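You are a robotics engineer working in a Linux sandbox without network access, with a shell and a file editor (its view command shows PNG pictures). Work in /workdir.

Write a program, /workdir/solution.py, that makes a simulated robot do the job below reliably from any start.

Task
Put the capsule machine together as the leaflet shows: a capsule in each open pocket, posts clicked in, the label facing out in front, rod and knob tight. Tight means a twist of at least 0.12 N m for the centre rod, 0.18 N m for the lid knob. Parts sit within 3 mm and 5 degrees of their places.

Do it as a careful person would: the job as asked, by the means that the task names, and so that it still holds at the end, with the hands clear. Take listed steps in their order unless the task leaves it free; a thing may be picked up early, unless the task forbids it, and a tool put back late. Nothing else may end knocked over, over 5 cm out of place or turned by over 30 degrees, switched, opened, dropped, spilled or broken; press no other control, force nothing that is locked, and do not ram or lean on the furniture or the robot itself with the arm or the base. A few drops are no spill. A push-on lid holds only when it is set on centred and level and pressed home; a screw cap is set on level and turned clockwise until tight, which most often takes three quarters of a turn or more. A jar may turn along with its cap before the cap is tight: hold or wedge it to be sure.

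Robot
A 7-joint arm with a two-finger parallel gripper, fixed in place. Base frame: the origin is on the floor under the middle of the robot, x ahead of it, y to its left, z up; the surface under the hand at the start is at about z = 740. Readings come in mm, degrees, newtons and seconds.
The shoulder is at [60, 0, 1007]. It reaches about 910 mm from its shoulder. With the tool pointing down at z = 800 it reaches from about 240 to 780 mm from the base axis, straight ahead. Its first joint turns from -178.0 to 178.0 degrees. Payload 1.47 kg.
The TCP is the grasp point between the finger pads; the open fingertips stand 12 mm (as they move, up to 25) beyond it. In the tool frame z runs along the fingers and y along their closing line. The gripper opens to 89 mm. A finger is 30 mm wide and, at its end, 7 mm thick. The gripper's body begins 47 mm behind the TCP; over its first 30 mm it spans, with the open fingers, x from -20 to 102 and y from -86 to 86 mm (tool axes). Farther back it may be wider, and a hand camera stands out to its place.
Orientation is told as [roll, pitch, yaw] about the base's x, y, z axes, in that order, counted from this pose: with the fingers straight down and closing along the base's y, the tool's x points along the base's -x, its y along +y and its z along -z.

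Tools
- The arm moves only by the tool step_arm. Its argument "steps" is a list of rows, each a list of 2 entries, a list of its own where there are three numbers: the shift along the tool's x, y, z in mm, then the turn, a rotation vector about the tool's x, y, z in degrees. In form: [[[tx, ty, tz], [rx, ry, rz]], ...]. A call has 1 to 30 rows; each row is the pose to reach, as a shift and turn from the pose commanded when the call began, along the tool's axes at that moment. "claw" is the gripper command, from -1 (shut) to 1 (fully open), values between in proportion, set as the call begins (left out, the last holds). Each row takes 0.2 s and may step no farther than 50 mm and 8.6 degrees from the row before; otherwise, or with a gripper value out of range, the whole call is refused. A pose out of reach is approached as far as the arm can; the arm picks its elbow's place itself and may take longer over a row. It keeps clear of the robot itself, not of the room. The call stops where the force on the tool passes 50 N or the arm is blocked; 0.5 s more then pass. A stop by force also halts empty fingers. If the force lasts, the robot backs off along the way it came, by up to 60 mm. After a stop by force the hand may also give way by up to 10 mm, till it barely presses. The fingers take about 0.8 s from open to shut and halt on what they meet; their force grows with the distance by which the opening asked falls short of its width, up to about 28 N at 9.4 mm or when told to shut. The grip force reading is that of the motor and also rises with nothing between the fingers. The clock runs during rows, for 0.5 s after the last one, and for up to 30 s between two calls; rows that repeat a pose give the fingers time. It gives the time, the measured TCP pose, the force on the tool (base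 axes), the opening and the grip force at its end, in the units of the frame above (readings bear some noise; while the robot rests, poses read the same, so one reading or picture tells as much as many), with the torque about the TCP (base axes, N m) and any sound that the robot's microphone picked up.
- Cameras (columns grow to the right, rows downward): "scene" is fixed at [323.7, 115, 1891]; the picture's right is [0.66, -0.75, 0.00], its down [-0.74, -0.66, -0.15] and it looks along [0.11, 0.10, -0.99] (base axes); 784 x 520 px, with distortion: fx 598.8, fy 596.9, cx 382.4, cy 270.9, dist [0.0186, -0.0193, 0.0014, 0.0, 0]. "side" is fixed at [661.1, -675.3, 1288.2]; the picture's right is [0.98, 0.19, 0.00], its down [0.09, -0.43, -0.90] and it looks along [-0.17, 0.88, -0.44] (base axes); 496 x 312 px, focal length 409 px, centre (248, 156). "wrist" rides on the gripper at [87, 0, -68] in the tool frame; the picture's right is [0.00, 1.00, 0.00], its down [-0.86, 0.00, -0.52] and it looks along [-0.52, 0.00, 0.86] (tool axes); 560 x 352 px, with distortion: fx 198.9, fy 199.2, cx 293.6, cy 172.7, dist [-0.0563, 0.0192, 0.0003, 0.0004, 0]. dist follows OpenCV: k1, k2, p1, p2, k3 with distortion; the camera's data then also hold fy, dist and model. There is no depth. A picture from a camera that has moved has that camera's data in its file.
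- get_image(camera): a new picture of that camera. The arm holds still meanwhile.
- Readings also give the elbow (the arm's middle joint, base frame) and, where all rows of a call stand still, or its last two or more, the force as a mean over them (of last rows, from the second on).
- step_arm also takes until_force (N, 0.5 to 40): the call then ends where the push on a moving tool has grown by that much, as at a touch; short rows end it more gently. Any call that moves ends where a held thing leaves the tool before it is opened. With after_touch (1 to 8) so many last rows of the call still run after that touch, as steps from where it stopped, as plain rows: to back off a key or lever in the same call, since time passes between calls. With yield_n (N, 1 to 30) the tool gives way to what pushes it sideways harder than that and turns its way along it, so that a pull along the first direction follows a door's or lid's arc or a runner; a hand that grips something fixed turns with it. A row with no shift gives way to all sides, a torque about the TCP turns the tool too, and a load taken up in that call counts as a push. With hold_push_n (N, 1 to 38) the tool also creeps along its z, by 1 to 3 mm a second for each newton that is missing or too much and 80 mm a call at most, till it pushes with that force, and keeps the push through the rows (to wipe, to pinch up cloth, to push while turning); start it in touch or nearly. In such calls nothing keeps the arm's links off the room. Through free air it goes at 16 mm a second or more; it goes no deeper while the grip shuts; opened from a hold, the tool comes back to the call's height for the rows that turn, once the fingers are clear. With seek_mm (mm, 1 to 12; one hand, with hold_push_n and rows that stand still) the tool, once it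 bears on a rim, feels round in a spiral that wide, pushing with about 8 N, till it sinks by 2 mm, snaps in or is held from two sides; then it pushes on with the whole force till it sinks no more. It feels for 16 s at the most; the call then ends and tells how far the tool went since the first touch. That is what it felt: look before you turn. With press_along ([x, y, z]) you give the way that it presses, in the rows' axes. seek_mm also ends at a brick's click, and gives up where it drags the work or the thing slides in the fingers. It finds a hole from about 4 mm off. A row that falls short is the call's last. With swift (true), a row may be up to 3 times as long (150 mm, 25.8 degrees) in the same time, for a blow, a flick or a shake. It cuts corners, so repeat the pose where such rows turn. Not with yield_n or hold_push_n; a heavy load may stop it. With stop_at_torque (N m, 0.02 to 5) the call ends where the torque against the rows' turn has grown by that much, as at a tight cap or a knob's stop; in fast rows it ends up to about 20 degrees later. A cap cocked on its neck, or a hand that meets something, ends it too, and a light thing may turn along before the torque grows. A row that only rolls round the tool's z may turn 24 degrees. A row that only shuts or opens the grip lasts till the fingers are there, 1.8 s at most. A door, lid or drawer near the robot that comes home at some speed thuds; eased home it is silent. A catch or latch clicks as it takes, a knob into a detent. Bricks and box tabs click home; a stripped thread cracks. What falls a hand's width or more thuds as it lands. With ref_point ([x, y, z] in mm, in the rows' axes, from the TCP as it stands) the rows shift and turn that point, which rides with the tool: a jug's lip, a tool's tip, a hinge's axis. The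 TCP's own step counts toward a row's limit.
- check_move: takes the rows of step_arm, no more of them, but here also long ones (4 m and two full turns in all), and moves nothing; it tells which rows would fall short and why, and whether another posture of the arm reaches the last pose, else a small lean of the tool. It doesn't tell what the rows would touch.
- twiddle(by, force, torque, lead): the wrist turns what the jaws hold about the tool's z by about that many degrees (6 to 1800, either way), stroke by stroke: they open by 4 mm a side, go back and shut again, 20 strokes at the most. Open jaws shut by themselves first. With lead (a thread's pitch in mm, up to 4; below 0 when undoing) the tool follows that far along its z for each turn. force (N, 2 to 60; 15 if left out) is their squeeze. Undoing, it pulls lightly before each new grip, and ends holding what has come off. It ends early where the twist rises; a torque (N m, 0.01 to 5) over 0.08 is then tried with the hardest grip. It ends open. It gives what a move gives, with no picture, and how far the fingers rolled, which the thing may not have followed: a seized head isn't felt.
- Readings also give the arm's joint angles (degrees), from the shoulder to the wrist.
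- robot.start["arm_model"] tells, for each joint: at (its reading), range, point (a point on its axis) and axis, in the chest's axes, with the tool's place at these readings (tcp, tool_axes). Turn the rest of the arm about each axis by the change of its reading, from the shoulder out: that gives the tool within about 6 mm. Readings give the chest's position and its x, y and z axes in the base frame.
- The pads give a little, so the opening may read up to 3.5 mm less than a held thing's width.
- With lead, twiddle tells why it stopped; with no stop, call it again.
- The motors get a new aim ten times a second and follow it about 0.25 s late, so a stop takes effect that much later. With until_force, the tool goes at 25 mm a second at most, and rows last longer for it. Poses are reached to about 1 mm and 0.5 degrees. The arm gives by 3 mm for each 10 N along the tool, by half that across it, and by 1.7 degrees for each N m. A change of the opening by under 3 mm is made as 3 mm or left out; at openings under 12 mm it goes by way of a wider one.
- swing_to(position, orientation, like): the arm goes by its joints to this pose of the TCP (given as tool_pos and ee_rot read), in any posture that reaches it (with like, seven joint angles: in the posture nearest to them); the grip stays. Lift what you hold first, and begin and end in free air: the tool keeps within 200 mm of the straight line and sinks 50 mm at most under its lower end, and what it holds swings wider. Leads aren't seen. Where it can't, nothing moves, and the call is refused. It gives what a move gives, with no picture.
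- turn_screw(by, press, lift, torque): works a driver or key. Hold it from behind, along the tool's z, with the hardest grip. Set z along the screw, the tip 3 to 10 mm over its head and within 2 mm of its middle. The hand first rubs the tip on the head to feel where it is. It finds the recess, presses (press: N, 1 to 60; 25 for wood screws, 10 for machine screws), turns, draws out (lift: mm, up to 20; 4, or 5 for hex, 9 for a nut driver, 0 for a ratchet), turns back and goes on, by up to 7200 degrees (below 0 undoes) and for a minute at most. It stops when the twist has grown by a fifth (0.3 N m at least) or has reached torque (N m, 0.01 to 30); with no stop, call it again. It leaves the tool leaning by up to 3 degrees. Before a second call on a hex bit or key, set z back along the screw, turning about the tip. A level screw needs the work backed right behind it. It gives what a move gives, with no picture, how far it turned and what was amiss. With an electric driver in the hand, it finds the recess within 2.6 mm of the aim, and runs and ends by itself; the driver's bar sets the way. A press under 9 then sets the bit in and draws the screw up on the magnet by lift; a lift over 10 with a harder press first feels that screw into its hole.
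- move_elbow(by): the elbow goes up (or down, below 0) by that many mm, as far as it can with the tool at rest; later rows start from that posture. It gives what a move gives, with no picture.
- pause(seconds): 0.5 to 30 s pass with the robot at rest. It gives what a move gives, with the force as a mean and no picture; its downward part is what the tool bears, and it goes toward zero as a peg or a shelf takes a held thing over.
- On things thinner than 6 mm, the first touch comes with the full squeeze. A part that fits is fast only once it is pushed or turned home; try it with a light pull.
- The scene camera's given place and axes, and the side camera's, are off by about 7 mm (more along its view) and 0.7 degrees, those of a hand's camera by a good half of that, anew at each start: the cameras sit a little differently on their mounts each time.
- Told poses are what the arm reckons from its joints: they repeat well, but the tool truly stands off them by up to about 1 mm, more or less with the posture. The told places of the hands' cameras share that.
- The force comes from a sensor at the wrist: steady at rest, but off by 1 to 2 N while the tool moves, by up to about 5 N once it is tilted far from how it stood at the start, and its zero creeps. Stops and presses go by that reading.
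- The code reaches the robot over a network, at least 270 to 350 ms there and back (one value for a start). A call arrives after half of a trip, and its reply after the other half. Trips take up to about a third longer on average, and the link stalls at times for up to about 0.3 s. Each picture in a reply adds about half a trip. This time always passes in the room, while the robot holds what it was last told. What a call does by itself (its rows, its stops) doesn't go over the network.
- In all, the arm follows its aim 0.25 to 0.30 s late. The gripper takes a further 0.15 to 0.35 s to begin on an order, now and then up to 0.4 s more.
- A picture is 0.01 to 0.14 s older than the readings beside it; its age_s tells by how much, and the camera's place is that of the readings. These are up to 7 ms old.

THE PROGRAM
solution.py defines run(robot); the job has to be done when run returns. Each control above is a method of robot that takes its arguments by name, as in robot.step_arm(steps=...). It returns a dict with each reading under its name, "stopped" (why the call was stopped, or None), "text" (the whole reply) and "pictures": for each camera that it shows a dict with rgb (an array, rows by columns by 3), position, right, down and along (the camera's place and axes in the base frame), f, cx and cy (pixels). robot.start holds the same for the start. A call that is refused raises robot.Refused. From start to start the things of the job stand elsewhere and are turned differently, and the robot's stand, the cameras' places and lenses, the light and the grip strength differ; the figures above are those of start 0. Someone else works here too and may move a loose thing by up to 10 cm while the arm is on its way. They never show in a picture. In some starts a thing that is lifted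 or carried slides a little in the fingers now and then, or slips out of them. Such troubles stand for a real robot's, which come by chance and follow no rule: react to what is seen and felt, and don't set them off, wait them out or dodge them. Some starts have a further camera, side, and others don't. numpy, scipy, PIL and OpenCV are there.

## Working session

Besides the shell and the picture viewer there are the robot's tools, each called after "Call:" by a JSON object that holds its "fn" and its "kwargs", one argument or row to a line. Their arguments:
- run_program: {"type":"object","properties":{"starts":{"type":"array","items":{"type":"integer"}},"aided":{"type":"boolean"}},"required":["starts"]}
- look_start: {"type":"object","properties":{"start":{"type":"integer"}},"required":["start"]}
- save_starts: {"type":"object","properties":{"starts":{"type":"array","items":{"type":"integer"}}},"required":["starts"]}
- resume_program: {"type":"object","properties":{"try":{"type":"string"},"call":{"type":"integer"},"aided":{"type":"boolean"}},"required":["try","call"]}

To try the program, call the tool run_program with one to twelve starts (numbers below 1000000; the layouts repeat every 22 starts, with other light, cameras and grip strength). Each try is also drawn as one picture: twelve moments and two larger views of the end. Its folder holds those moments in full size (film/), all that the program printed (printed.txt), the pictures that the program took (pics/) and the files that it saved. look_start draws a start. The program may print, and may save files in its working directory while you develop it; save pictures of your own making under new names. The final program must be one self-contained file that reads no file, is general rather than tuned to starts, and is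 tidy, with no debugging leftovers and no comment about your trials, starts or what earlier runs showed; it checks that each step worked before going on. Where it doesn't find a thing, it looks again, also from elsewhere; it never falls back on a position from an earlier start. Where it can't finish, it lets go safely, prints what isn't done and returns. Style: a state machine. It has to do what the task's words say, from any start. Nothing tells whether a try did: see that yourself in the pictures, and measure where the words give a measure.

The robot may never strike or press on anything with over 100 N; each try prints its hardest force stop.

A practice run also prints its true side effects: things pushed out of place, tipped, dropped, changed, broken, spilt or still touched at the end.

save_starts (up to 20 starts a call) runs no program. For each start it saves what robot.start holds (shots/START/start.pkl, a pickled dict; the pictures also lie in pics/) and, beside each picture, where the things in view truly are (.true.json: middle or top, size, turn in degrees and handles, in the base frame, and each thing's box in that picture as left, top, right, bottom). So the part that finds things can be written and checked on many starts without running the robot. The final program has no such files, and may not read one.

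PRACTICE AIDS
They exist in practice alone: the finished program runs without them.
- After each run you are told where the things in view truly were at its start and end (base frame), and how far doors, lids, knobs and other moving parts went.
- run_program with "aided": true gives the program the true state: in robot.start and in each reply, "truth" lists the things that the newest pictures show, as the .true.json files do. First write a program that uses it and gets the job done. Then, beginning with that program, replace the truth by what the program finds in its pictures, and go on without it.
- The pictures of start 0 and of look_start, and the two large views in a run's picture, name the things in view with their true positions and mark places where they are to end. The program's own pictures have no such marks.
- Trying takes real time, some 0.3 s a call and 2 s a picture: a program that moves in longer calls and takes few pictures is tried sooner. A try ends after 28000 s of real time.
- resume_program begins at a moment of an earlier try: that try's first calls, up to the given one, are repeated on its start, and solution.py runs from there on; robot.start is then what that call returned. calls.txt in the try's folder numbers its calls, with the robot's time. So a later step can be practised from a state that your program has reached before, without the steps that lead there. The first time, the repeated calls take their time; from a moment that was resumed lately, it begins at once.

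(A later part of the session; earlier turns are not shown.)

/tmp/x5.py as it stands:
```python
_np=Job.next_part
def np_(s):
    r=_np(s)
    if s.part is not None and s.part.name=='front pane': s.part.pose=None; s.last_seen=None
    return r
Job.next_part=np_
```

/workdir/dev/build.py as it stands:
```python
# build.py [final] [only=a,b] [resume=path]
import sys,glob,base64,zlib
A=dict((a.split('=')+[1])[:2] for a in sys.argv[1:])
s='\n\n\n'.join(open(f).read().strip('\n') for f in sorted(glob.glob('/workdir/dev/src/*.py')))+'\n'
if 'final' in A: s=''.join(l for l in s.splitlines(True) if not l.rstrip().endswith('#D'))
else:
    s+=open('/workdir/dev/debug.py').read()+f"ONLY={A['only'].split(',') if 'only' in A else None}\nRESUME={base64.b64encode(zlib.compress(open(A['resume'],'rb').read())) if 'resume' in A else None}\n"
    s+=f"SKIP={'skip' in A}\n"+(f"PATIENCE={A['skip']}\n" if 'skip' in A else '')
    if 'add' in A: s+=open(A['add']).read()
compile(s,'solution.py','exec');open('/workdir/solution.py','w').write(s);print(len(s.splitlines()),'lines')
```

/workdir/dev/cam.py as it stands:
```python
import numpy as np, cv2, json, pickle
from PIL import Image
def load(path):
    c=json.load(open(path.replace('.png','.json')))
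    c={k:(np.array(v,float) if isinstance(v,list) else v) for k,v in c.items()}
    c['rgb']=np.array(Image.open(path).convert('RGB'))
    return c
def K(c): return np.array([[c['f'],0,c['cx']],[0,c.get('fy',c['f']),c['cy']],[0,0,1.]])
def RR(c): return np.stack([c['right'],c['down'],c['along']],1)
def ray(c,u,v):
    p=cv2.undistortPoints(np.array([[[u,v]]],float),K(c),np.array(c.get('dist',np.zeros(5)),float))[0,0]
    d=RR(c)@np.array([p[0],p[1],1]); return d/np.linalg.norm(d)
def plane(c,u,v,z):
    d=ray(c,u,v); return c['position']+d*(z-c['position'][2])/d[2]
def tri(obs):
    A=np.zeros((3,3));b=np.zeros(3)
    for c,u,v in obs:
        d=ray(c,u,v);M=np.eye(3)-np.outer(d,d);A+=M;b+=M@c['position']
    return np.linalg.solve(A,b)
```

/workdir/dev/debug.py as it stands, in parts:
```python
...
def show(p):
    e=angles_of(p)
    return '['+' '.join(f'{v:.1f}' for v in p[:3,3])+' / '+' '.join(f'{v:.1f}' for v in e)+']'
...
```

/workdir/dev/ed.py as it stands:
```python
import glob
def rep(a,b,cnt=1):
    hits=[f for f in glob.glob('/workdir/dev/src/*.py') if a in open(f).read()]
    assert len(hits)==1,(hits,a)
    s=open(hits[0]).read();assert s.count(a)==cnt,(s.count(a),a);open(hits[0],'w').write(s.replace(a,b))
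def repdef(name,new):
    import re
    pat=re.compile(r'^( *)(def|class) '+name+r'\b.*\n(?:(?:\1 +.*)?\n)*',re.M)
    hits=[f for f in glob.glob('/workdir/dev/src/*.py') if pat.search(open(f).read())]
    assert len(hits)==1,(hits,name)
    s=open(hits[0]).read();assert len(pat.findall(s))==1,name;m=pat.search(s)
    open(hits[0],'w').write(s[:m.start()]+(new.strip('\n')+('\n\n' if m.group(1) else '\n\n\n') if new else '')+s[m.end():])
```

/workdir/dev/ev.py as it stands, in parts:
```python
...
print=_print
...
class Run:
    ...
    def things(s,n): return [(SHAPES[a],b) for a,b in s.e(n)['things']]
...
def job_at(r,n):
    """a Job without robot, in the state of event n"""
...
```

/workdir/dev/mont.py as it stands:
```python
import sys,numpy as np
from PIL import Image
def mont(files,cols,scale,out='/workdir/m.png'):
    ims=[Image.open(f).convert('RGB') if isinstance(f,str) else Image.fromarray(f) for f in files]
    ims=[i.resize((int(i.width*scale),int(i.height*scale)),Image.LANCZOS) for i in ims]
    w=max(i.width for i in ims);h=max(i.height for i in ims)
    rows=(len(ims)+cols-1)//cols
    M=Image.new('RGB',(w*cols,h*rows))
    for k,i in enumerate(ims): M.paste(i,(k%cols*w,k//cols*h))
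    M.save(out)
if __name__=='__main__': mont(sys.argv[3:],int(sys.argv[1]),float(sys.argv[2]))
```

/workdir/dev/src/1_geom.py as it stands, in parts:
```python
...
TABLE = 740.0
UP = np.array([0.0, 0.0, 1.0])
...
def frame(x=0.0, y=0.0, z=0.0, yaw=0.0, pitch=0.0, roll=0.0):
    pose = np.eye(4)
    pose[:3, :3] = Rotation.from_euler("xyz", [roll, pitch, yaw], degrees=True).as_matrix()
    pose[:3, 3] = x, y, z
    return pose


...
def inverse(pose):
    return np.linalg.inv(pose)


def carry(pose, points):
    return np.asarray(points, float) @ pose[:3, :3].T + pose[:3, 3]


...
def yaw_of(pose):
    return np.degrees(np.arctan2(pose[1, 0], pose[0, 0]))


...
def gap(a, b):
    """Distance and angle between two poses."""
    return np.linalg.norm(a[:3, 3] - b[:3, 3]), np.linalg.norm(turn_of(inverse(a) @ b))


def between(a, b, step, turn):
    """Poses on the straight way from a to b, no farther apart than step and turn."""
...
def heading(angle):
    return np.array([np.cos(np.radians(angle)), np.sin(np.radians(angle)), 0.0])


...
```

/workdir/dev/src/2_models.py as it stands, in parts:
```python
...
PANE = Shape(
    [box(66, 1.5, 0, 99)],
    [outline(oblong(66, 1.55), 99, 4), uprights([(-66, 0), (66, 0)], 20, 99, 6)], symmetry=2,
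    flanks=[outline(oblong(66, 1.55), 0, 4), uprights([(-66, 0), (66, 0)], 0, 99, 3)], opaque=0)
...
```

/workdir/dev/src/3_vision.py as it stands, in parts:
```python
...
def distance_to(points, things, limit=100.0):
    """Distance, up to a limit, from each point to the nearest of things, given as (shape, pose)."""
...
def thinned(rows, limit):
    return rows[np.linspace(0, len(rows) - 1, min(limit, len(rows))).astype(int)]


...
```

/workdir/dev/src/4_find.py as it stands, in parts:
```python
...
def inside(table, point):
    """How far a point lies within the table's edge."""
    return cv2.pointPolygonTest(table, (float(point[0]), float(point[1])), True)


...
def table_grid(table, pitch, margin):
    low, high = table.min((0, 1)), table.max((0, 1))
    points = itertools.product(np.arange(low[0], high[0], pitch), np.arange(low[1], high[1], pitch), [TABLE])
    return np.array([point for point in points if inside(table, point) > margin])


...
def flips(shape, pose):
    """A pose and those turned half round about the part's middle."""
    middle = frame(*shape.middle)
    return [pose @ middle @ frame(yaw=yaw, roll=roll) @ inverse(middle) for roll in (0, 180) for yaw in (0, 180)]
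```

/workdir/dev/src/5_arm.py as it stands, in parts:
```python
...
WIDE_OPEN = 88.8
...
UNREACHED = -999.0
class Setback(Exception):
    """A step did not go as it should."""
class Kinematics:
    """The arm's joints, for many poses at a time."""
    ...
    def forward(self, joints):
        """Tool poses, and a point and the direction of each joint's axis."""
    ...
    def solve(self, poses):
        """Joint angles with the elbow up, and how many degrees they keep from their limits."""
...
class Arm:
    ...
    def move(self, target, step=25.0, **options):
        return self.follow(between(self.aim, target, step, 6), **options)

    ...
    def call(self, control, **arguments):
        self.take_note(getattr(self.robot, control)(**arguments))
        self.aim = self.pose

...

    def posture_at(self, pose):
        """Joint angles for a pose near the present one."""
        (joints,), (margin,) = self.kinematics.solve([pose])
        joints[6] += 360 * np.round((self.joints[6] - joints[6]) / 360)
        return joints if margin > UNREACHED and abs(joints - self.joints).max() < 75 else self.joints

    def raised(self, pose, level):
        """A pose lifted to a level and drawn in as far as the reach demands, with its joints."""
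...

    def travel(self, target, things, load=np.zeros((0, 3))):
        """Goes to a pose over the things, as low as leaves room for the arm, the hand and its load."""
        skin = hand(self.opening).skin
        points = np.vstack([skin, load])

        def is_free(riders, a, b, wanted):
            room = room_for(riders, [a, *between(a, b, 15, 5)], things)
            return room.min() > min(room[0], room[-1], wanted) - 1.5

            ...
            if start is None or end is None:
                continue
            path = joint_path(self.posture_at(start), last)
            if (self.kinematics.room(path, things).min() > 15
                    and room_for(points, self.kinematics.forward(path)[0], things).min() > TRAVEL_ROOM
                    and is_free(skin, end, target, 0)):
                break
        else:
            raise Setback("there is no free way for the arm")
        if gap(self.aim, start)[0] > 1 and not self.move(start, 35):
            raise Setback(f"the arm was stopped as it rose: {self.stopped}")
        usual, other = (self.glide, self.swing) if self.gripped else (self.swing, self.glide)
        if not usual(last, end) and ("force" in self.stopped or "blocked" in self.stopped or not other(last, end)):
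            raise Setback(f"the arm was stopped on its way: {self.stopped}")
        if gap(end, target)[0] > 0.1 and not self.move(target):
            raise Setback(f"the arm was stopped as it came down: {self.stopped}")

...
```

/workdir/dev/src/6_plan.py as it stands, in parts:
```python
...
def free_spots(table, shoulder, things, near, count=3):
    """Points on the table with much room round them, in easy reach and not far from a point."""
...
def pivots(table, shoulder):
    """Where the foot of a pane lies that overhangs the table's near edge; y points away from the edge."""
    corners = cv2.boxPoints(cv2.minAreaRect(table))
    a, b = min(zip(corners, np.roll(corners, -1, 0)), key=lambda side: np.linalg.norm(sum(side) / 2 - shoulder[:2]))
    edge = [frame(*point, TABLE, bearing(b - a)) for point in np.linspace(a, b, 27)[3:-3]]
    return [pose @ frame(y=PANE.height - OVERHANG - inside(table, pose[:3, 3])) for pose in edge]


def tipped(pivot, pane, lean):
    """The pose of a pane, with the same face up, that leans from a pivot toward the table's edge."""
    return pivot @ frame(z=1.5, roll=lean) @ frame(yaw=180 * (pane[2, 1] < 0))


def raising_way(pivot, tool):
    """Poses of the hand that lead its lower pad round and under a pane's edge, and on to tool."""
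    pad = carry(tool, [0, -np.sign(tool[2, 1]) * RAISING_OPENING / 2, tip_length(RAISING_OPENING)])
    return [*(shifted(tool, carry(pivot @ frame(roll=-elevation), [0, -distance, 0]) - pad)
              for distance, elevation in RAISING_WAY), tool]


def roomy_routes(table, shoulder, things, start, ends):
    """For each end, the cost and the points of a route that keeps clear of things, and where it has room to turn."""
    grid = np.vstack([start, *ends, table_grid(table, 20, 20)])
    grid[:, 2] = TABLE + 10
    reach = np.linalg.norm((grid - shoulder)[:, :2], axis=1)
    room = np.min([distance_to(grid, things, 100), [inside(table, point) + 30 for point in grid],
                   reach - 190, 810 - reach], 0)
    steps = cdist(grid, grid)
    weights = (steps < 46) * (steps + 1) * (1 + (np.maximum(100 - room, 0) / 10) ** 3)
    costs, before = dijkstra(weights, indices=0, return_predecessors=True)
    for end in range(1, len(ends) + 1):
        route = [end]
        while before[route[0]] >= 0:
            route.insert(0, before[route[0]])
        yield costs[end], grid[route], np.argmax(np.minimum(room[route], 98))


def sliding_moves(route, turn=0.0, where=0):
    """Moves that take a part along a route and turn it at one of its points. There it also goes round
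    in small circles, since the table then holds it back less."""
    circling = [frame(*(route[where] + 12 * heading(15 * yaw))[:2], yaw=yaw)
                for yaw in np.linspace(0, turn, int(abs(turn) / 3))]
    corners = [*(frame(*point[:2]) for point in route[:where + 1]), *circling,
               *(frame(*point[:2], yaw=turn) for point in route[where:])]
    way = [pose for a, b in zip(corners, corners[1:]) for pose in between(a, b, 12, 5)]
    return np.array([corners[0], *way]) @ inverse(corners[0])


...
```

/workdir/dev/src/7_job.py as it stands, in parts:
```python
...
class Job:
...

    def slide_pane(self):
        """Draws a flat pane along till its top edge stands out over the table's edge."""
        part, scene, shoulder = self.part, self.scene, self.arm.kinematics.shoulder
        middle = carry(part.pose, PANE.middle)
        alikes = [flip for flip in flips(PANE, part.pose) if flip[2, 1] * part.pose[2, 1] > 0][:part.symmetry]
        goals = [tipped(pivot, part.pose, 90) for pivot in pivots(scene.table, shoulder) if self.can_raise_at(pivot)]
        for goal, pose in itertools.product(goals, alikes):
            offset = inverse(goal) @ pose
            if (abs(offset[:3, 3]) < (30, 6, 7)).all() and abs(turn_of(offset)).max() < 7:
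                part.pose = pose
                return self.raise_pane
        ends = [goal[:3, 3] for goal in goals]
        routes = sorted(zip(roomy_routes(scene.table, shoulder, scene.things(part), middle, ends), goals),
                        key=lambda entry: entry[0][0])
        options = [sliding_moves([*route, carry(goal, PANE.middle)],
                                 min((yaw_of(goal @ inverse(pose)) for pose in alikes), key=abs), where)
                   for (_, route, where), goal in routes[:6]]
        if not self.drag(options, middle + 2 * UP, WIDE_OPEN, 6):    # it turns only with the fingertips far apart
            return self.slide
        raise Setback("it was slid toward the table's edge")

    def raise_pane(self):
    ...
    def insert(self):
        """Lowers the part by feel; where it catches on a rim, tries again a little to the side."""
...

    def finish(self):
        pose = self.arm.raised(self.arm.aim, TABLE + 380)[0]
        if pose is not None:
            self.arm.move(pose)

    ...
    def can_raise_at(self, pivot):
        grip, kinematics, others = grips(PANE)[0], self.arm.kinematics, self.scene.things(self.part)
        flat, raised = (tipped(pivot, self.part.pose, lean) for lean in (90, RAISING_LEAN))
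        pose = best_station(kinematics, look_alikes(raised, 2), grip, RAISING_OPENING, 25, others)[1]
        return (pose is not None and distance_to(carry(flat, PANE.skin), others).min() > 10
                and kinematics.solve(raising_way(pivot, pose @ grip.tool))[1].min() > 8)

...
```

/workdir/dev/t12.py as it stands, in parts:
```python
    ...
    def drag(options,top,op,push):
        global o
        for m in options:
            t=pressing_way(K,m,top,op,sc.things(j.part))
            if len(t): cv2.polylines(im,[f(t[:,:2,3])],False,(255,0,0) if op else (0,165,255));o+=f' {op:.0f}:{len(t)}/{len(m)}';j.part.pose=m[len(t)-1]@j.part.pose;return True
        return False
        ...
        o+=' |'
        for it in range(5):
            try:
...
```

```bash
cd /workdir && head -60 runs/027_start45/log.txt | cut -c1-200
```

```text
336@931 === front pane
342@940 search 0.38 0.97 [280.3 409.5 742.6 / -90.2 0.5 -85.2]
351@965 confirm 0.96 [378.8 417.6 743.3 / 89.7 0.2 -85.4]
351@965 slide 47 of 81 opening 88.8 to [458.1 181.0 743.3 / 89.7 0.2 -44.1]
355@986 slid [1.9 0.4] F [2.2, -1.8, 6.8] M [-0.19, 0.17, 0.0]
356@989 slid [2.4 0.8] F [1.7, 2.9, 5.8] M [-0.13, 0.19, -0.01]
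357@993 slid [1.  0.1] F [-0.2, 2.4, 5.2] M [0.03, 0.16, 0.01]
358@996 slid [1.5 0.4] F [-1.5, 0.8, 6.4] M [0.0, 0.08, 0.01]
360@998 SETBACK
front pane: it was slid toward the table's edge
379@1031 search 0.97 [457.6 181.8 743.7 / 89.9 0.2 -44.1]
379@1031 confirm 0.92 [457.6 181.6 743.7 / 89.9 0.6 -44.1]
379@1031 slide 36 of 36 opening 88.8 to [557.1 -12.6 743.7 / 89.9 0.6 -44.1]
385@1048 slid [0.5 0.4] F [-0.2, 0.5, 3.5] M [-0.1, 0.11, 0.02]
386@1052 slid [2.9 0.1] F [1.7, 2.1, 5.5] M [0.0, 0.09, 0.01]
387@1055   ! step_arm heard: thud, thud
387@1055 slid [0.5 0.2] F [1.9, 2.1, 6.0] M [-0.01, 0.09, -0.01]
389@1058 SETBACK
front pane: it was slid toward the table's edge
402@1082 search 0.54 0.89 [473.1 -87.4 743.1 / 89.6 -0.3 143.1]
402@1082 confirm 0.87 [532.7 -8.2 743.4 / 90.2 0.4 -36.9]
402@1082 slide 17 of 17 opening 88.8 to [557.1 -12.6 743.4 / 90.2 0.4 -44.1]
407@1106 slid [2.  0.3] F [2.4, 0.8, 4.8] M [0.0, 0.3, -0.01]
408@1109 slid [1.  0.4] F [2.0, 2.0, 4.7] M [-0.05, 0.18, 0.0]
410@1112 SETBACK
front pane: it was slid toward the table's edge
423@1135 search 0.89 [556.8 -12.6 743.3 / 89.7 0.8 -44.1]
423@1135 confirm 0.90 [556.8 -12.6 743.4 / 89.8 0.7 -44.1]
423@1135 plan grip [-0.0 0.0 99.5 / 0.0 -0.0 0.0] pinch [ 0. 13.] 
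429@1153 raised F [1.1, 0.8, 1.0]
430@1156 grip w 3.7 F [1.8, 1.7, 3.7] miss [-0.6 -0.6 -0.1]
436@1177 inhand q -0.00 [-0.0 0.0 0.0 / -0.0 0.0 0.0] slid q -0.10 [-0.0 -0.0 -2.4 / -0.0 0.0 0.0] w 2.8
436@1177 body q 0.72 machine body [-1.4 -0.2 0.0 / 0.0 0.0 -0.2]
439@1187 sunk [0.6 0.0 17.6 / -0.2 -0.3 -0.2] F [-1.3, -2.0, 2.1] M [-0.27, 0.43, 0.0]
443@1192 body q 0.70 machine body [1.5 0.0 0.0 / 0.0 0.0 0.4]
443@1192 placed q 0.83 [-0.3 -0.2 0.0 / 0.0 0.0 -0.2]
446@1200 top -0.3 F [1.2, 0.5, 1.2] lean 0
448@1203 SETBACK
front pane: there is no free way for the arm
448@1203 SETBACK
front pane: there is no free way for the arm
448@1203 SETBACK
front pane: there is no free way for the arm
448@1203 SETBACK
front pane: there is no free way for the arm
448@1203 SETBACK
front pane: there is no free way for the arm
448@1203 SETBACK
front pane: there is no free way for the arm
448@1203 SETBACK
front pane: there is no free way for the arm
448@1203 SETBACK
front pane: there is no free way for the arm
Not done: front pane, plain pane 1, plain pane 2, plain pane 3, lid, lid knob
END calls 449 clock 1211 cpu 44
```

```bash
cd /workdir && grep -E "^(43[6-9]|44[0-9]) " runs/027_start45/trace.txt | cut -c1-250; cd dev; cat > /tmp/q.py <<'EOF'
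import sys;sys.path.insert(0,'/workdir/dev')
from ev import *
r=Run('027')
for n in (351,379,402):
    e=r.e(n);print(n,[show(p['pose']) for p in e['parts'] if p['name']=='lid knob' and p['pose'] is not None])
    T=e['truth'];T=T['things'] if isinstance(T,dict) else T;print([t['centre'] for t in T if 'knob' in t['name']])
EOF
python3 /tmp/q.py
```

```text
437 step_arm {'steps': (2, [[1.609, -0.204, 3.0], [-0.0, 0.0, 0.155]])} -> t 1178.8 [469.1, 352.6, 1053.9] [0.1, -0.1, -137.2] F [-0.1, -0.7, 2.7] M [-0.15, 0.27, 0.0] w 2.8 q [-17.1, 34.1, 80.8, 85.6, -33.7, 88.6, 20.0] 
438 step_arm {'steps': (30, [[-0.0, 0.0, 105.0], [-0.0, -0.0, 0.0]]), 'until_force': 4} -> t 1180.1 [469.2, 352.8, 1054.0] [0.1, -0.2, -137.2] F [0.0, -0.9, 1.3] M [-0.18, 0.34, 0.0] w 2.8 q [-16.8, 34.1, 80.5, 85.3, -33.6, 88.8, 19.9] stopped in row
439 step_arm {'steps': (30, [[0.83, -0.411, 102.497], [0.101, 0.2, 0.328]]), 'until_force': 11} -> t 1187.2 [469.6, 353.0, 957.0] [-0.2, -0.3, -137.7] F [-1.3, -2.0, 2.1] M [-0.27, 0.43, 0.0] w 2.8 q [-18.9, 37.4, 76.7, 98.5, -37.4, 75.4, 23.4] stopp
440 step_arm {'steps': (1, [[0.0, 0.0, 0.0], [0.0, -0.0, -0.0]]), 'claw': -0.6846846846846847} -> t 1188.7 [470.0, 354.5, 957.1] [0.0, 0.2, -137.7] F [1.2, 0.5, 0.7] M [-0.07, 0.19, 0.0] w 13.9 q [-19.0, 37.3, 76.8, 98.8, -37.6, 74.8, 23.6] mean forc
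441 step_arm {'steps': (4, [[-0.105, -0.07, -64.0], [-0.0, -0.0, -0.0]])} -> t 1190.4 [469.3, 354.7, 1021.0] [0.0, 0.2, -137.7] F [1.4, 0.0, 0.5] M [-0.01, 0.24, 0.02] w 13.9 q [-18.2, 33.6, 78.7, 91.0, -33.2, 82.7, 20.7] 
442 step_arm {'steps': (1, [[0.0, -0.0, 0.0], [-0.0, -0.0, -0.0]]), 'claw': 1.0} -> t 1192.5 [469.9, 354.3, 1021.0] [-0.1, 0.1, -137.7] F [1.0, 0.3, 0.7] M [-0.03, 0.16, 0.0] w 88.7 q [-18.1, 33.7, 78.7, 90.9, -33.3, 82.8, 20.6] mean force: [1.08, 0.
444 step_arm {'steps': (1, [[0.0, -0.0, 0.0], [-0.0, -0.0, -0.0]]), 'claw': -1.0} -> t 1195.4 [469.9, 354.4, 1021.0] [-0.1, 0.1, -137.7] F [1.0, 0.5, 0.6] M [-0.06, 0.16, 0.0] w 0.0 q [-18.1, 33.7, 78.7, 90.9, -33.3, 82.8, 20.6] mean force: [1.07, 0.
445 step_arm {'steps': (2, [[-2.199, -0.535, 49.613], [-0.201, 0.299, -0.372]])} -> t 1196.7 [467.3, 353.0, 971.4] [0.0, 0.3, -137.6] F [0.9, 1.0, 0.7] M [-0.13, 0.14, 0.0] w 0.0 q [-19.9, 35.9, 78.0, 98.2, -36.3, 76.1, 22.8] 
446 step_arm {'steps': (20, [[0.0, -0.0, 24.0], [0.0, -0.0, -0.0]]), 'until_force': 3.5} -> t 1199.6 [468.1, 352.7, 963.1] [0.0, 0.3, -137.7] F [1.2, 0.5, 1.2] M [-0.08, 0.21, 0.0] w 0.0 q [-19.7, 36.2, 77.3, 99.0, -36.7, 75.0, 23.0] stopped in row 1
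447 step_arm {'steps': (3, [[0.105, 0.0, -40.0], [-0.0, -0.0, 0.0]])} -> t 1201.1 [467.2, 353.2, 1003.0] [0.0, 0.3, -137.6] F [1.1, 0.4, 0.4] M [-0.07, 0.19, 0.0] w 0.0 q [-19.6, 33.8, 78.8, 94.5, -33.8, 79.8, 21.2] 
448 step_arm {'steps': (1, [[0.0, 0.0, 0.0], [0.0, -0.0, -0.0]]), 'claw': 1.0} -> t 1202.9 [467.6, 353.2, 1003.2] [0.0, 0.4, -137.5] F [1.3, 0.6, 0.7] M [-0.09, 0.2, 0.0] w 88.7 q [-19.6, 33.7, 78.8, 94.5, -33.8, 79.7, 21.1] mean force: [1.21, 0.61, 
449 step_arm {'steps': (5, [[0.612, -0.0, -116.899], [-0.0, -0.0, 0.0]])} -> t 1210.6 [466.3, 353.0, 1120.3] [0.0, 0.4, -137.4] F [1.0, 0.8, 0.2] M [-0.12, 0.17, 0.0] w 88.7 q [-10.7, 31.3, 77.6, 73.0, -30.9, 97.8, 17.4] 
351 ['[475.3 72.8 740.0 / 0.0 0.0 0.0]']
[]
379 ['[475.3 72.8 740.0 / 0.0 0.0 0.0]']
[]
402 ['[475.3 72.8 740.0 / 0.0 0.0 0.0]']
[]
```

```bash
cd /workdir && grep -E "^(38[0-9]) " runs/027_start45/trace.txt | cut -c1-330; cd dev; cat > /tmp/q.py <<'EOF'
import sys;sys.path.insert(0,'/workdir/dev')
from ev import *
r=Run('027');j=job_at(r,379);sc=j.scene;K=j.arm.kinematics;j.part.pose=r.e(379)['fits'][0][1]
im=np.full((700,900,3),255,np.uint8);E=pivots(sc.table,K.shoulder)[10]
f=lambda p:(carry(inverse(E),np.c_[np.array(p)[:,:2],np.zeros(len(p))])[:,:2]*[1,-1]+[400,550]).astype(np.int32)
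cv2.polylines(im,[f(sc.table[:,0])],True,(0,128,0))
for sh,po in sc.things(j.part): cv2.polylines(im,[cv2.convexHull(f(carry(po,sh.skin)))],True,(0,0,0))
def drag(options,top,op,push):
    for m in options[0]: cv2.polylines(im,[cv2.convexHull(f(carry(m@j.part.pose,PANE.skin)))],True,(255,0,0))
j.drag=drag;j.slide_pane();cv2.imwrite('/workdir/m.png',im)
import re
for d in sorted(glob.glob('/workdir/runs/020_*')):
    q=np.array([eval(m) for m in re.findall(r' q (\[.*?\])',open(d+'/trace.txt').read())]);w=abs(q[:,2]*np.sin(np.radians(q[:,1])));print(d[-2:],np.percentile(abs(q[:,2]),[90,99,100]),w.max().round())
EOF
python3 /tmp/q.py
```

```text
380 step_arm {'steps': (1, [[-0.0, 0.0, 0.0], [0.0, 0.0, 0.0]]), 'claw': 1.0} -> t 1035.3 [426.7, 124.7, 919.7] [-0.2, 0.1, 101.8] F [1.1, 0.3, 0.5] M [-0.04, 0.18, 0.0] w 88.3 q [17.4, -12.6, 1.5, 138.5, 0.2, 53.8, 96.9] mean force: [1.2, 0.27, 0.5]
381 step_arm {'steps': (1, [[-0.0, 0.0, -18.166], [0.0, 0.0, -0.0]])} -> t 1036.5 [426.6, 124.9, 937.8] [-0.3, 0.1, 101.8] F [0.9, 0.4, 0.7] M [-0.05, 0.16, 0.0] w 88.3 q [17.3, -14.1, 1.5, 136.7, 0.3, 57.1, 96.9] 
382 swing_to {} -> t 1037.9 [423.1, 146.2, 938.1] [-0.3, 0.2, 89.7] F [0.8, 0.3, 0.6] M [-0.03, 0.12, -0.01] w 88.3 q [21.1, -13.1, 0.9, 135.8, -0.1, 57.2, 112.3] 
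383 step_arm {'steps': (6, [[0.0, 0.0, 150.0], [0.0, 0.0, 0.0]])} -> t 1040.0 [423.0, 146.5, 787.8] [-0.2, 0.2, 89.8] F [1.0, 0.4, 1.0] M [-0.05, 0.17, 0.01] w 88.3 q [20.3, 5.2, 1.7, 145.2, -0.8, 29.5, 112.9] 
384 step_arm {'steps': (19, [[0.0, 0.0, 38.0], [0.0, 0.0, 0.0]]), 'until_force': 3} -> t 1044.5 [423.1, 146.7, 755.3] [-0.2, 0.1, 89.8] F [1.1, 0.4, 2.0] M [-0.07, 0.21, 0.0] w 88.7 q [20.4, 10.9, 1.5, 145.5, -1.2, 23.5, 113.2] stopped in row 18: TOUCH
385 step_arm {'steps': (15, [[20.896, -90.667, 0.353], [-0.2, -0.1, -0.2]]), 'hold_push_n': 6, 'press_along': [-0.001745328365898186, 0.0034906460986589443, 0.9999923845803572]} -> t 1048.4 [513.3, 125.7, 755.1] [0.0, -0.3, 90.3] F [-0.2, 0.5, 3.5] M [-0.1, 0.11, 0.02] w 88.7 q [15.3, 21.5, 0.1, 128.6, 0.5, 29.8, 104.6] 
386 step_arm {'steps': (15, [[90.605, -74.921, -0.474], [0.001, 0.3, 0.292]]), 'hold_push_n': 6, 'press_along': [0.005235963831419702, 4.336808689942018e-19, 0.9999862922474269]} -> t 1052.3 [591.4, 36.5, 754.7] [-0.1, 0.1, 90.0] F [1.7, 2.1, 5.5] M [0.0, 0.09, 0.01] w 89.3 q [6.2, 30.3, -2.3, 113.9, 1.8, 35.7, 92.8] 
387 step_arm {'steps': (11, [[84.613, 68.753, 0.028], [-0.1, -0.1, -0.008]]), 'hold_push_n': 6, 'press_along': [-0.0017453283658981863, 0.001745325707611866, 0.9999969538288952]} -> t 1055.4 [522.4, -48.5, 754.9] [-0.1, 0.2, 89.9] F [1.9, 2.1, 6.0] M [-0.01, 0.09, -0.01] w 89.3 q [-1.3, 20.9, -4.5, 129.9, 2.9, 29.2, 82.1] heard:
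388 step_arm {'steps': (4, [[0.07, -0.035, -50.0], [0.0, 0.0, 0.0]])} -> t 1057.3 [519.7, -49.0, 801.9] [0.2, 0.3, 89.9] F [1.0, 0.9, 0.9] M [-0.14, 0.16, 0.0] w 88.3 q [-0.6, 14.0, -5.4, 129.6, 1.7, 36.7, 83.0] 
389 step_arm {'steps': (1, [[0.0, 0.0, -0.0], [-0.0, 0.0, -0.0]]), 'claw': 1.0} -> t 1058.4 [519.7, -49.1, 801.5] [0.3, 0.3, 89.9] F [0.8, 0.7, 0.7] M [-0.1, 0.12, 0.0] w 88.3 q [-0.6, 14.1, -5.4, 129.6, 1.7, 36.7, 82.9] mean force: [0.77, 0.67, 0.68]
36 [ 23.32  36.62 100.5 ] 82.0
39 [20.38 28.51 30.1 ] 12.0
41 [13.   21.56 22.7 ] 15.0
42 [18.5  28.66 29.7 ] 11.0
43 [19.5 28.4 29.6] 16.0
44 [22.4  31.32 31.6 ] 13.0
45 [16.27 27.39 27.8 ] 12.0
46 [17.2 31.7 33.2] 12.0
47 [17.8  23.46 29.3 ] 16.0
48 [33.   45.52 48.2 ] 29.0
55 [17.1  25.03 26.3 ] 12.0
57 [21.9 34.7 35.7] 10.0
```

View /workdir/m.png

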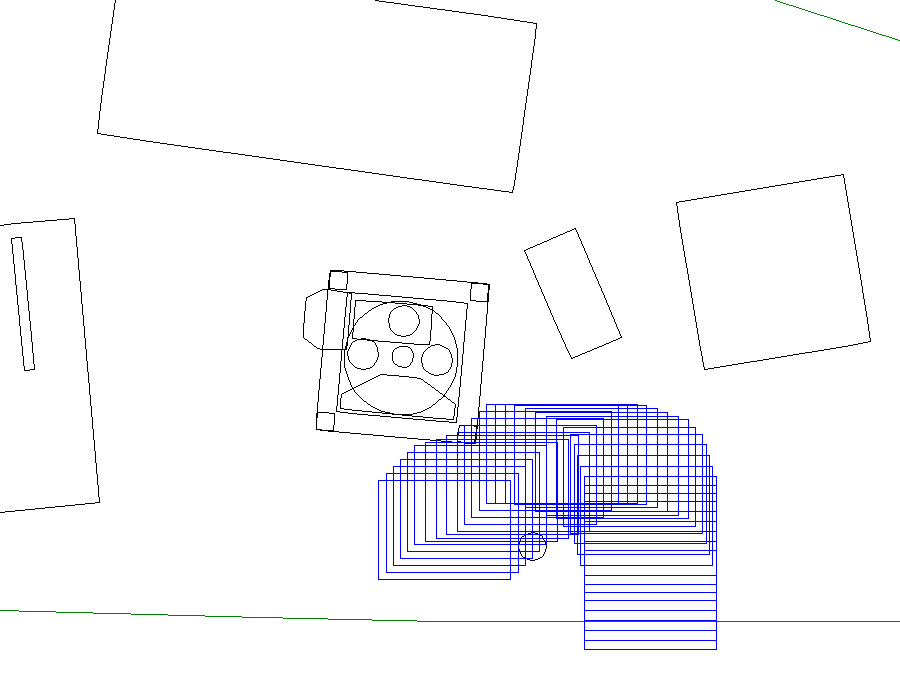

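```bash
cd /workdir && cat > /tmp/e.py <<'EOF'
import sys; sys.path.insert(0,'/workdir/dev')
from ed import *
repdef('roomy_routes','''def roomy_route(table, shoulder, things, skin, start, ends):
    """The route for a flat part's middle to one of ends that keeps it best clear of things and within reach."""
    grid = np.vstack([start, *ends, table_grid(table, 20, 25)])
    points = grid[:, None] + thinned(skin, 100) - start
    points[..., 2] = TABLE + 3
    reach = np.linalg.norm((grid - shoulder)[:, :2], axis=1)
    room = np.min([distance_to(points, things, 25).min(1), [inside(table, point) / 2 for point in grid],
                   (reach - 200) / 2, (780 - reach) / 2], 0)
    steps = cdist(grid[:, :2], grid[:, :2])
    weights = (steps < 46) * (steps + 1) * (1 + (np.maximum(25 - room, 0) / 5) ** 4)
    costs, before = dijkstra(weights, indices=0, return_predecessors=True)
    route = [1 + np.argmin(costs[1:len(ends) + 1])]
    while before[route[-1]] >= 0:
        route.append(before[route[-1]])
    return grid[route[::-1]]
''')
repdef('sliding_moves','''def sliding_moves(route, turn=0.0):
    """Moves that take a part along a route and turn it at the end. As it turns it goes round in small
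    circles, since the table then holds it back less."""
    corners = [frame(*point[:2]) for point in route]
    corners += [frame(*(route[-1] + 12 * heading(15 * yaw))[:2], yaw=yaw)
                for yaw in np.linspace(0, turn, int(abs(turn) / 2.5))]
    way = [pose for a, b in zip(corners, corners[1:]) for pose in between(a, b, 12, 5)]
    return np.array([corners[0], *way]) @ inverse(corners[0])
''')
repdef('slide_pane','''    def slide_pane(self):
        """Turns a flat pane in the open, then draws it along till its top edge overhangs the table."""
        part, scene, shoulder = self.part, self.scene, self.arm.kinematics.shoulder
        middle, others = carry(part.pose, PANE.middle), scene.things(part)
        alikes = [flip for flip in flips(PANE, part.pose) if flip[2, 1] * part.pose[2, 1] > 0][:part.symmetry]
        goals = [tipped(pivot, part.pose, 90) for pivot in pivots(scene.table, shoulder) if self.can_raise_at(pivot)]
        if not goals:
            raise Setback("there is no room at the table's edge")
        part.pose = min(alikes, key=lambda pose: gap(pose, goals[0])[1])
        turn = yaw_of(goals[0] @ inverse(part.pose))
        if abs(turn) > 7:
            ends = free_spots(scene.table, shoulder, others, middle)
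        elif any((abs(carry(inverse(goal), middle) - PANE.middle) < (30, 6, 7)).all() for goal in goals):
            return self.raise_pane
        else:
            ends, turn = [carry(goal, PANE.middle) for goal in goals], 0.0
        route = roomy_route(scene.table, shoulder, others, carry(part.pose, PANE.skin), middle, ends)
        if not self.drag([sliding_moves(route, turn)], middle + 2 * UP, WIDE_OPEN, 6):
            return self.slide
        raise Setback("it lies flat and was slid along")
''')
rep('''    def posture_at(self, pose):''','''    def lift_elbow(self):
        """Long runs of rows can leave the elbow low at one side, where the arm moves poorly."""
        usual, margin = self.kinematics.solve([self.pose])
        now, high = self.kinematics.forward(np.vstack([self.joints, usual]))[1][:, 3, 2]
        if margin[0] > UNREACHED and high > now + 15:
            self.call("move_elbow", by=high - now)

    def posture_at(self, pose):''')
rep('''            raise Setback("there is no free way for the arm")
''','''            self.rise_to(self.aim[2, 3] + 80)
            raise Setback("there is no free way for the arm")
''')
rep('''            raise Setback(f"the arm was stopped on its way: {self.stopped}")
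''','''            raise Setback(f"the arm was stopped on its way: {self.stopped}")
        self.lift_elbow()
''')
rep('''    def travel(self, target''','''    def rise_to(self, level):
        pose = self.raised(self.aim, min(level, TABLE + 450))[0]
        if pose is not None:
            self.move(pose)
        self.lift_elbow()

    def travel(self, target''')
repdef('finish','''    def finish(self):
        self.arm.rise_to(TABLE + 380)
''')
rep('''raising_way(pivot, pose @ grip.tool))[1].min() > 8''','''raising_way(pivot, pose @ grip.tool))[1].min() > 4''')
EOF
python3 /tmp/e.py; cd dev; cat > /tmp/q.py <<'EOF'
import sys;sys.path.insert(0,'/workdir/dev')
from ev import *
import re
for d in sorted(glob.glob('/workdir/runs/020_*'))+glob.glob('/workdir/runs/027_*'):
    st=pickle.load(open(sorted(glob.glob(d+'/cp*.pkl'))[0],'rb'));K=Kinematics.__new__(Kinematics);vars(K).update(st['kin'])
    q=np.array([eval(m) for m in re.findall(r' q (\[.*?\])',open(d+'/trace.txt').read())]);P,pts,_=K.forward(q);u,m=K.solve(P);dz=(K.forward(u)[1]-pts)[:,3,2]*(m>UNREACHED)
    print(d[-2:],np.percentile(dz,[50,90,99,100]).round(),(dz>15).sum(),q[dz.argmax()])
EOF
python3 /tmp/q.py; sed -i 's/range(5):/range(7):/' t12.py; sed -i "s/o+=f' {op:.0f}:{len(t)}\/{len(m)}'/o+=f' {op:.0f}:{len(t)}\/{len(m)}'+'!'*min(3,hindrance(carry(j.part.pose,PANE.skin),m[2:len(t)],sc.things(j.part)))/" t12.py; python3 t12.py | sed 's/\[.*\] |/|/; s/89://g'
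```

```text
36 [  0.   0.   8. 120.] 5 [ 20.6  54.7 100.5 156.2 -63.7 151.3   1.4]
39 [0. 0. 6. 6.] 0 [ 12.7 -25.2 -27.3 132.  -11.8  70.9 -27.1]
41 [0. 1. 4. 7.] 0 [ 77.7  49.7  19.9  79.9 -18.8  53.6  12.5]
42 [0. 0. 3. 3.] 0 [ -2.2  28.  -21.9  86.   10.7  68.   67.8]
43 [ 0.  0.  2. 12.] 0 [ -9.4 -35.7  27.8 139.8  28.4  41.8 -20.9]
44 [0. 1. 1. 8.] 0 [ 43.2 -28.8 -27.5 131.5 -10.9  56.2 -71.3]
45 [0. 1. 3. 9.] 0 [ 39.4 -37.9 -20.3 128.2 -13.7  68.6 -71.5]
46 [0. 1. 3. 6.] 0 [-14.6  23.   31.7 111.4 -15.5  50.3   4.8]
47 [0. 0. 3. 7.] 0 [  -8.2   34.6   28.4   91.8   20.5   77.4 -124.5]
48 [ 0.  4. 32. 36.] 26 [-73.3 -37.6  48.2 138.8  29.1  70.1 162. ]
55 [0. 1. 4. 5.] 0 [ 16.1  28.7  25.   96.2 -13.9  58.2 -70.7]
57 [0. 1. 3. 3.] 0 [  1.1  20.9 -28.1  97.1  10.9  64.9 -34.4]
45 [ 0. 37. 46. 46.] 15 [-18.9  37.4  76.7  98.5 -37.4  75.4  23.4]
36 | 42/42 26/85!!! 5/60!!! 36/56!!! 21/21 OK | 8/8 27/86!!! 5/60!!! 36/56!!! 21/21 OK | 58/58 25/84!!! 5/60!!! 36/56!!! 21/21 OK | 39/39 34/45 12/12 OK 12s
39 | 29/42 14/14 29/29 OK | 45/45! 24/24 OK | 86/86 57/57 OK | 68/68 57/57 OK 6s
41 | 59/63 0:7/7 11/11 10/10 OK | 35/35 20/20 OK | NONE | NONE 7s
42 | 54/54 42/42 OK | 39/39 20/20 OK | 59/59!!! 16/16 OK | 36/36 43/43 OK 4s
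43 | 30/30!!! 39/46 9/9 OK | 30/30!!! 40/47 9/9 OK | 88/88 16/16 OK | 86/86 24/24 OK 5s
44 | NONE | 32/61 32/32 29/29 OK | 38/38 27/44 18/18 OK | 8/33 26/26 28/45 18/18 OK 6s
45 | 31/31 29/29 OK | 26/26 13/13 OK | 39/50 13/13 14/14 OK | 64/64!!! 23/23 OK 4s
46 | 19/34 16/16 53/53 OK | 64/64 66/121 56/56 OK | 38/38 33/42 10/10 OK | 30/30 42/42 OK 6s
47 | 20/20 28/44 17/17 OK | NONE | 60/68 11/11 28/44 17/17 OK | 47/47 40/56 17/17 OK 5s
48 | 62/62 69/69!!! OK | 74/74 34/34!!! OK | 24/24 67/67!!! OK | 30/30 69/69!!! OK 5s
55 | 13/104!!! NONE | 42/42 38/38 OK | 31/31 27/109!!! NONE | 35/35 37/37 OK 7s
57 | 58/58 55/55 OK | 47/47 OK | 46/46 22/22 OK | 46/46 56/56 OK 3s
```

View /workdir/m.png

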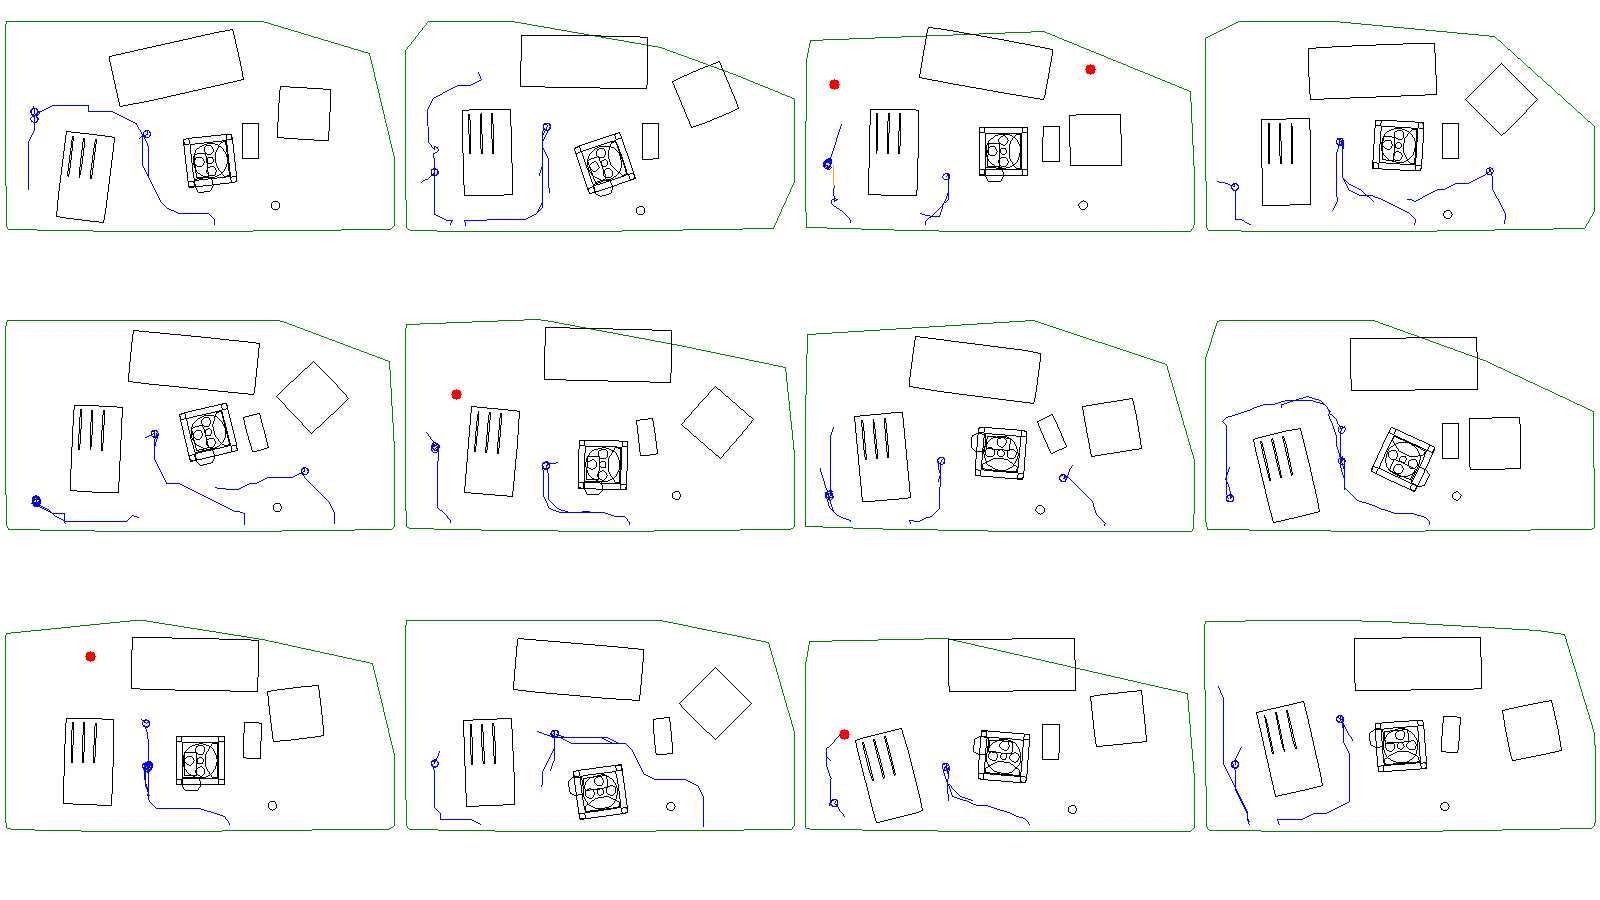

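```bash
cd /workdir && python3 dev/build.py "only=front pane" resume=runs/020_start45/cp334.pkl add=/tmp/x5.py
```

```text
2294 lines
```

Call:
{"fn": "resume_program", "kwargs": {
  "try": "022_start45",
  "call": 393,
  "aided": true
}}

```text
start 45: the program ran to its end; ended at 1453 s after 224 calls; force stops 0; side effects: none; picture: runs/028_start45/film.png
truly, at the start (base frame, mm): machine body middle [513.0, 302.0, 790.0], turned -139.0 degrees; coin drawer middle [407.0, 143.0, 777.0], turned -94.0 degrees; coin mechanism middle [599.0, 41.0, 769.0], turned -41.0 degrees; deck plate middle [398.0, 473.0, 754.0], turned -67.0 degrees; capsule wheel middle [303.0, 275.0, 755.0], turned -43.0 degrees; brush plate middle [666.0, 181.0, 763.0], turned -113.0 degrees; toy capsule middle [568.0, -29.0, 756.0], turned -46.0 degrees; toy capsule middle [693.0, -64.0, 756.0], turned 109.0 degrees; toy capsule middle [644.0, -22.0, 756.0], turned -75.0 degrees; plain pane middle [220.0, 649.0, 797.0], turned 51.0 degrees; plain pane middle [250.0, 625.0, 797.0], turned 51.0 degrees; plain pane middle [279.0, 601.0, 797.0], turned 51.0 degrees; front pane middle [309.0, 577.0, 797.0], turned 51.0 degrees; machine lid middle [839.0, 103.0, 753.0], turned 145.0 degrees; corner post middle [148.0, 553.0, 806.0], turned -39.0 degrees; corner post middle [190.0, 519.0, 806.0], turned -39.0 degrees
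truly, at the end (base frame, mm): machine body middle [513.0, 302.0, 790.0], turned -139.0 degrees; coin mechanism middle [485.0, 379.0, 811.0], turned -139.0 degrees; deck plate middle [514.0, 299.0, 848.0], turned -139.0 degrees; capsule wheel middle [514.0, 299.0, 854.0], turned -49.0 degrees; brush plate middle [485.0, 274.0, 858.0], turned -139.0 degrees; toy capsule middle [541.0, 323.0, 855.0], turned -3.0 degrees; toy capsule middle [537.0, 273.0, 855.0], turned 89.0 degrees; toy capsule middle [490.0, 327.0, 855.0], turned 27.0 degrees; plain pane middle [220.0, 649.0, 797.0], turned 51.0 degrees; plain pane middle [249.0, 625.0, 797.0], turned 51.0 degrees; plain pane middle [279.0, 602.0, 797.0], turned 51.0 degrees; front pane middle [132.0, 341.0, 741.0], turned -44.0 degrees; machine lid middle [839.0, 103.0, 753.0], turned 145.0 degrees; corner post middle [507.0, 200.0, 884.0], turned -49.0 degrees; corner post middle [414.0, 307.0, 884.0], turned -49.0 degrees; corner post middle [614.0, 293.0, 884.0], turned -49.0 degrees
front pane: it lies flat and was slid along
front pane: it lies flat and was slid along
front pane: the arm was stopped on its way: 
front pane: the arm was stopped on its way: 
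front pane: the arm was stopped on its way: 
front pane: the arm was stopped on its way: 
front pane: the arm was stopped on its way: 
front pane: the arm was stopped on its way: 
front pane: the arm was stopped on its way: 
front pane: the arm was stopped on its way: 
front pane: the arm was stopped on its way: 
Not done: front pane, plain pane 1, plain pane 2, plain pane 3, lid, lid knob
END calls 558 clock 1453 cpu 117
```

```bash
cd /workdir && grep -v " slid \[" runs/028_start45/log.txt | head -40 | cut -c1-160; grep -B1 -A1 move_elbow runs/028_start45/trace.txt | cut -c1-330
```

```text
336@931 === front pane
342@939 search 0.25 0.96 [280.2 409.4 742.5 / 90.1 -0.5 94.8]
351@965 confirm 0.96 [378.9 417.5 743.1 / 89.4 0.3 -85.4]
351@965 slide 19 of 19 opening 88.8 to [380.9 439.2 743.1 / 89.4 0.3 -44.1]
359@987 SETBACK
front pane: it lies flat and was slid along
377@1017 search 0.95 [381.6 438.5 743.5 / 89.6 0.2 -44.0]
377@1017 confirm 0.95 [381.4 438.5 743.6 / 89.9 0.2 -44.1]
377@1017 slide 28 of 28 opening 88.8 to [166.7 377.5 743.6 / 89.9 0.2 -44.1]
387@1044 SETBACK
front pane: it lies flat and was slid along
401@1070 search 0.89 [166.0 377.2 742.7 / 89.2 0.6 -43.7]
401@1070 confirm 0.92 [165.7 377.4 743.2 / 90.0 -0.3 -43.9]
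401@1070 plan grip [-0.0 0.0 99.5 / 0.0 -0.0 0.0] pinch [ 0. 13.] 
404@1081 SETBACK
front pane: the arm was stopped on its way: 
419@1108 search 0.39 0.93 [97.7 306.0 745.3 / 91.8 -0.2 136.2]
419@1108 confirm 0.85 [166.2 377.4 742.2 / 88.1 0.1 -43.8]
419@1108 plan grip [-0.0 0.0 99.5 / 0.0 -0.0 0.0] pinch [ 0. 13.] 
422@1126 SETBACK
front pane: the arm was stopped on its way: 
437@1153 search 0.14 0.93 [97.3 305.8 743.5 / -90.2 0.0 -43.8]
437@1153 confirm 0.89 [166.0 377.3 742.6 / 88.7 -0.1 -43.8]
437@1153 plan grip [-0.0 0.0 99.5 / 0.0 -0.0 0.0] pinch [ 0. 13.] 
440@1169 SETBACK
front pane: the arm was stopped on its way: 
458@1200 search 0.21 0.93 [97.6 306.0 743.7 / -90.7 0.4 -43.7]
458@1200 confirm 0.92 [165.8 377.6 743.3 / 89.9 -0.3 -43.9]
458@1200 plan grip [-0.0 0.0 99.5 / 0.0 -0.0 0.0] pinch [ 0. 13.] 
461@1219 SETBACK
front pane: the arm was stopped on its way: 
476@1245 search 0.32 0.92 [97.8 306.0 745.1 / 91.6 -0.3 136.3]
476@1245 confirm 0.86 [166.2 377.5 742.4 / 88.1 0.1 -43.7]
476@1245 plan grip [-0.0 0.0 99.5 / 0.0 -0.0 0.0] pinch [ 0. 13.] 
479@1264 SETBACK
front pane: the arm was stopped on its way: 
494@1291 search 0.13 0.95 [165.8 377.4 743.7 / -90.1 0.1 136.3]
494@1291 confirm 0.86 [166.1 377.4 742.5 / 88.9 -0.2 -43.8]
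494@1291 plan grip [-0.0 0.0 99.5 / 0.0 -0.0 0.0] pinch [ 0. 13.] 
497@1311 SETBACK
```

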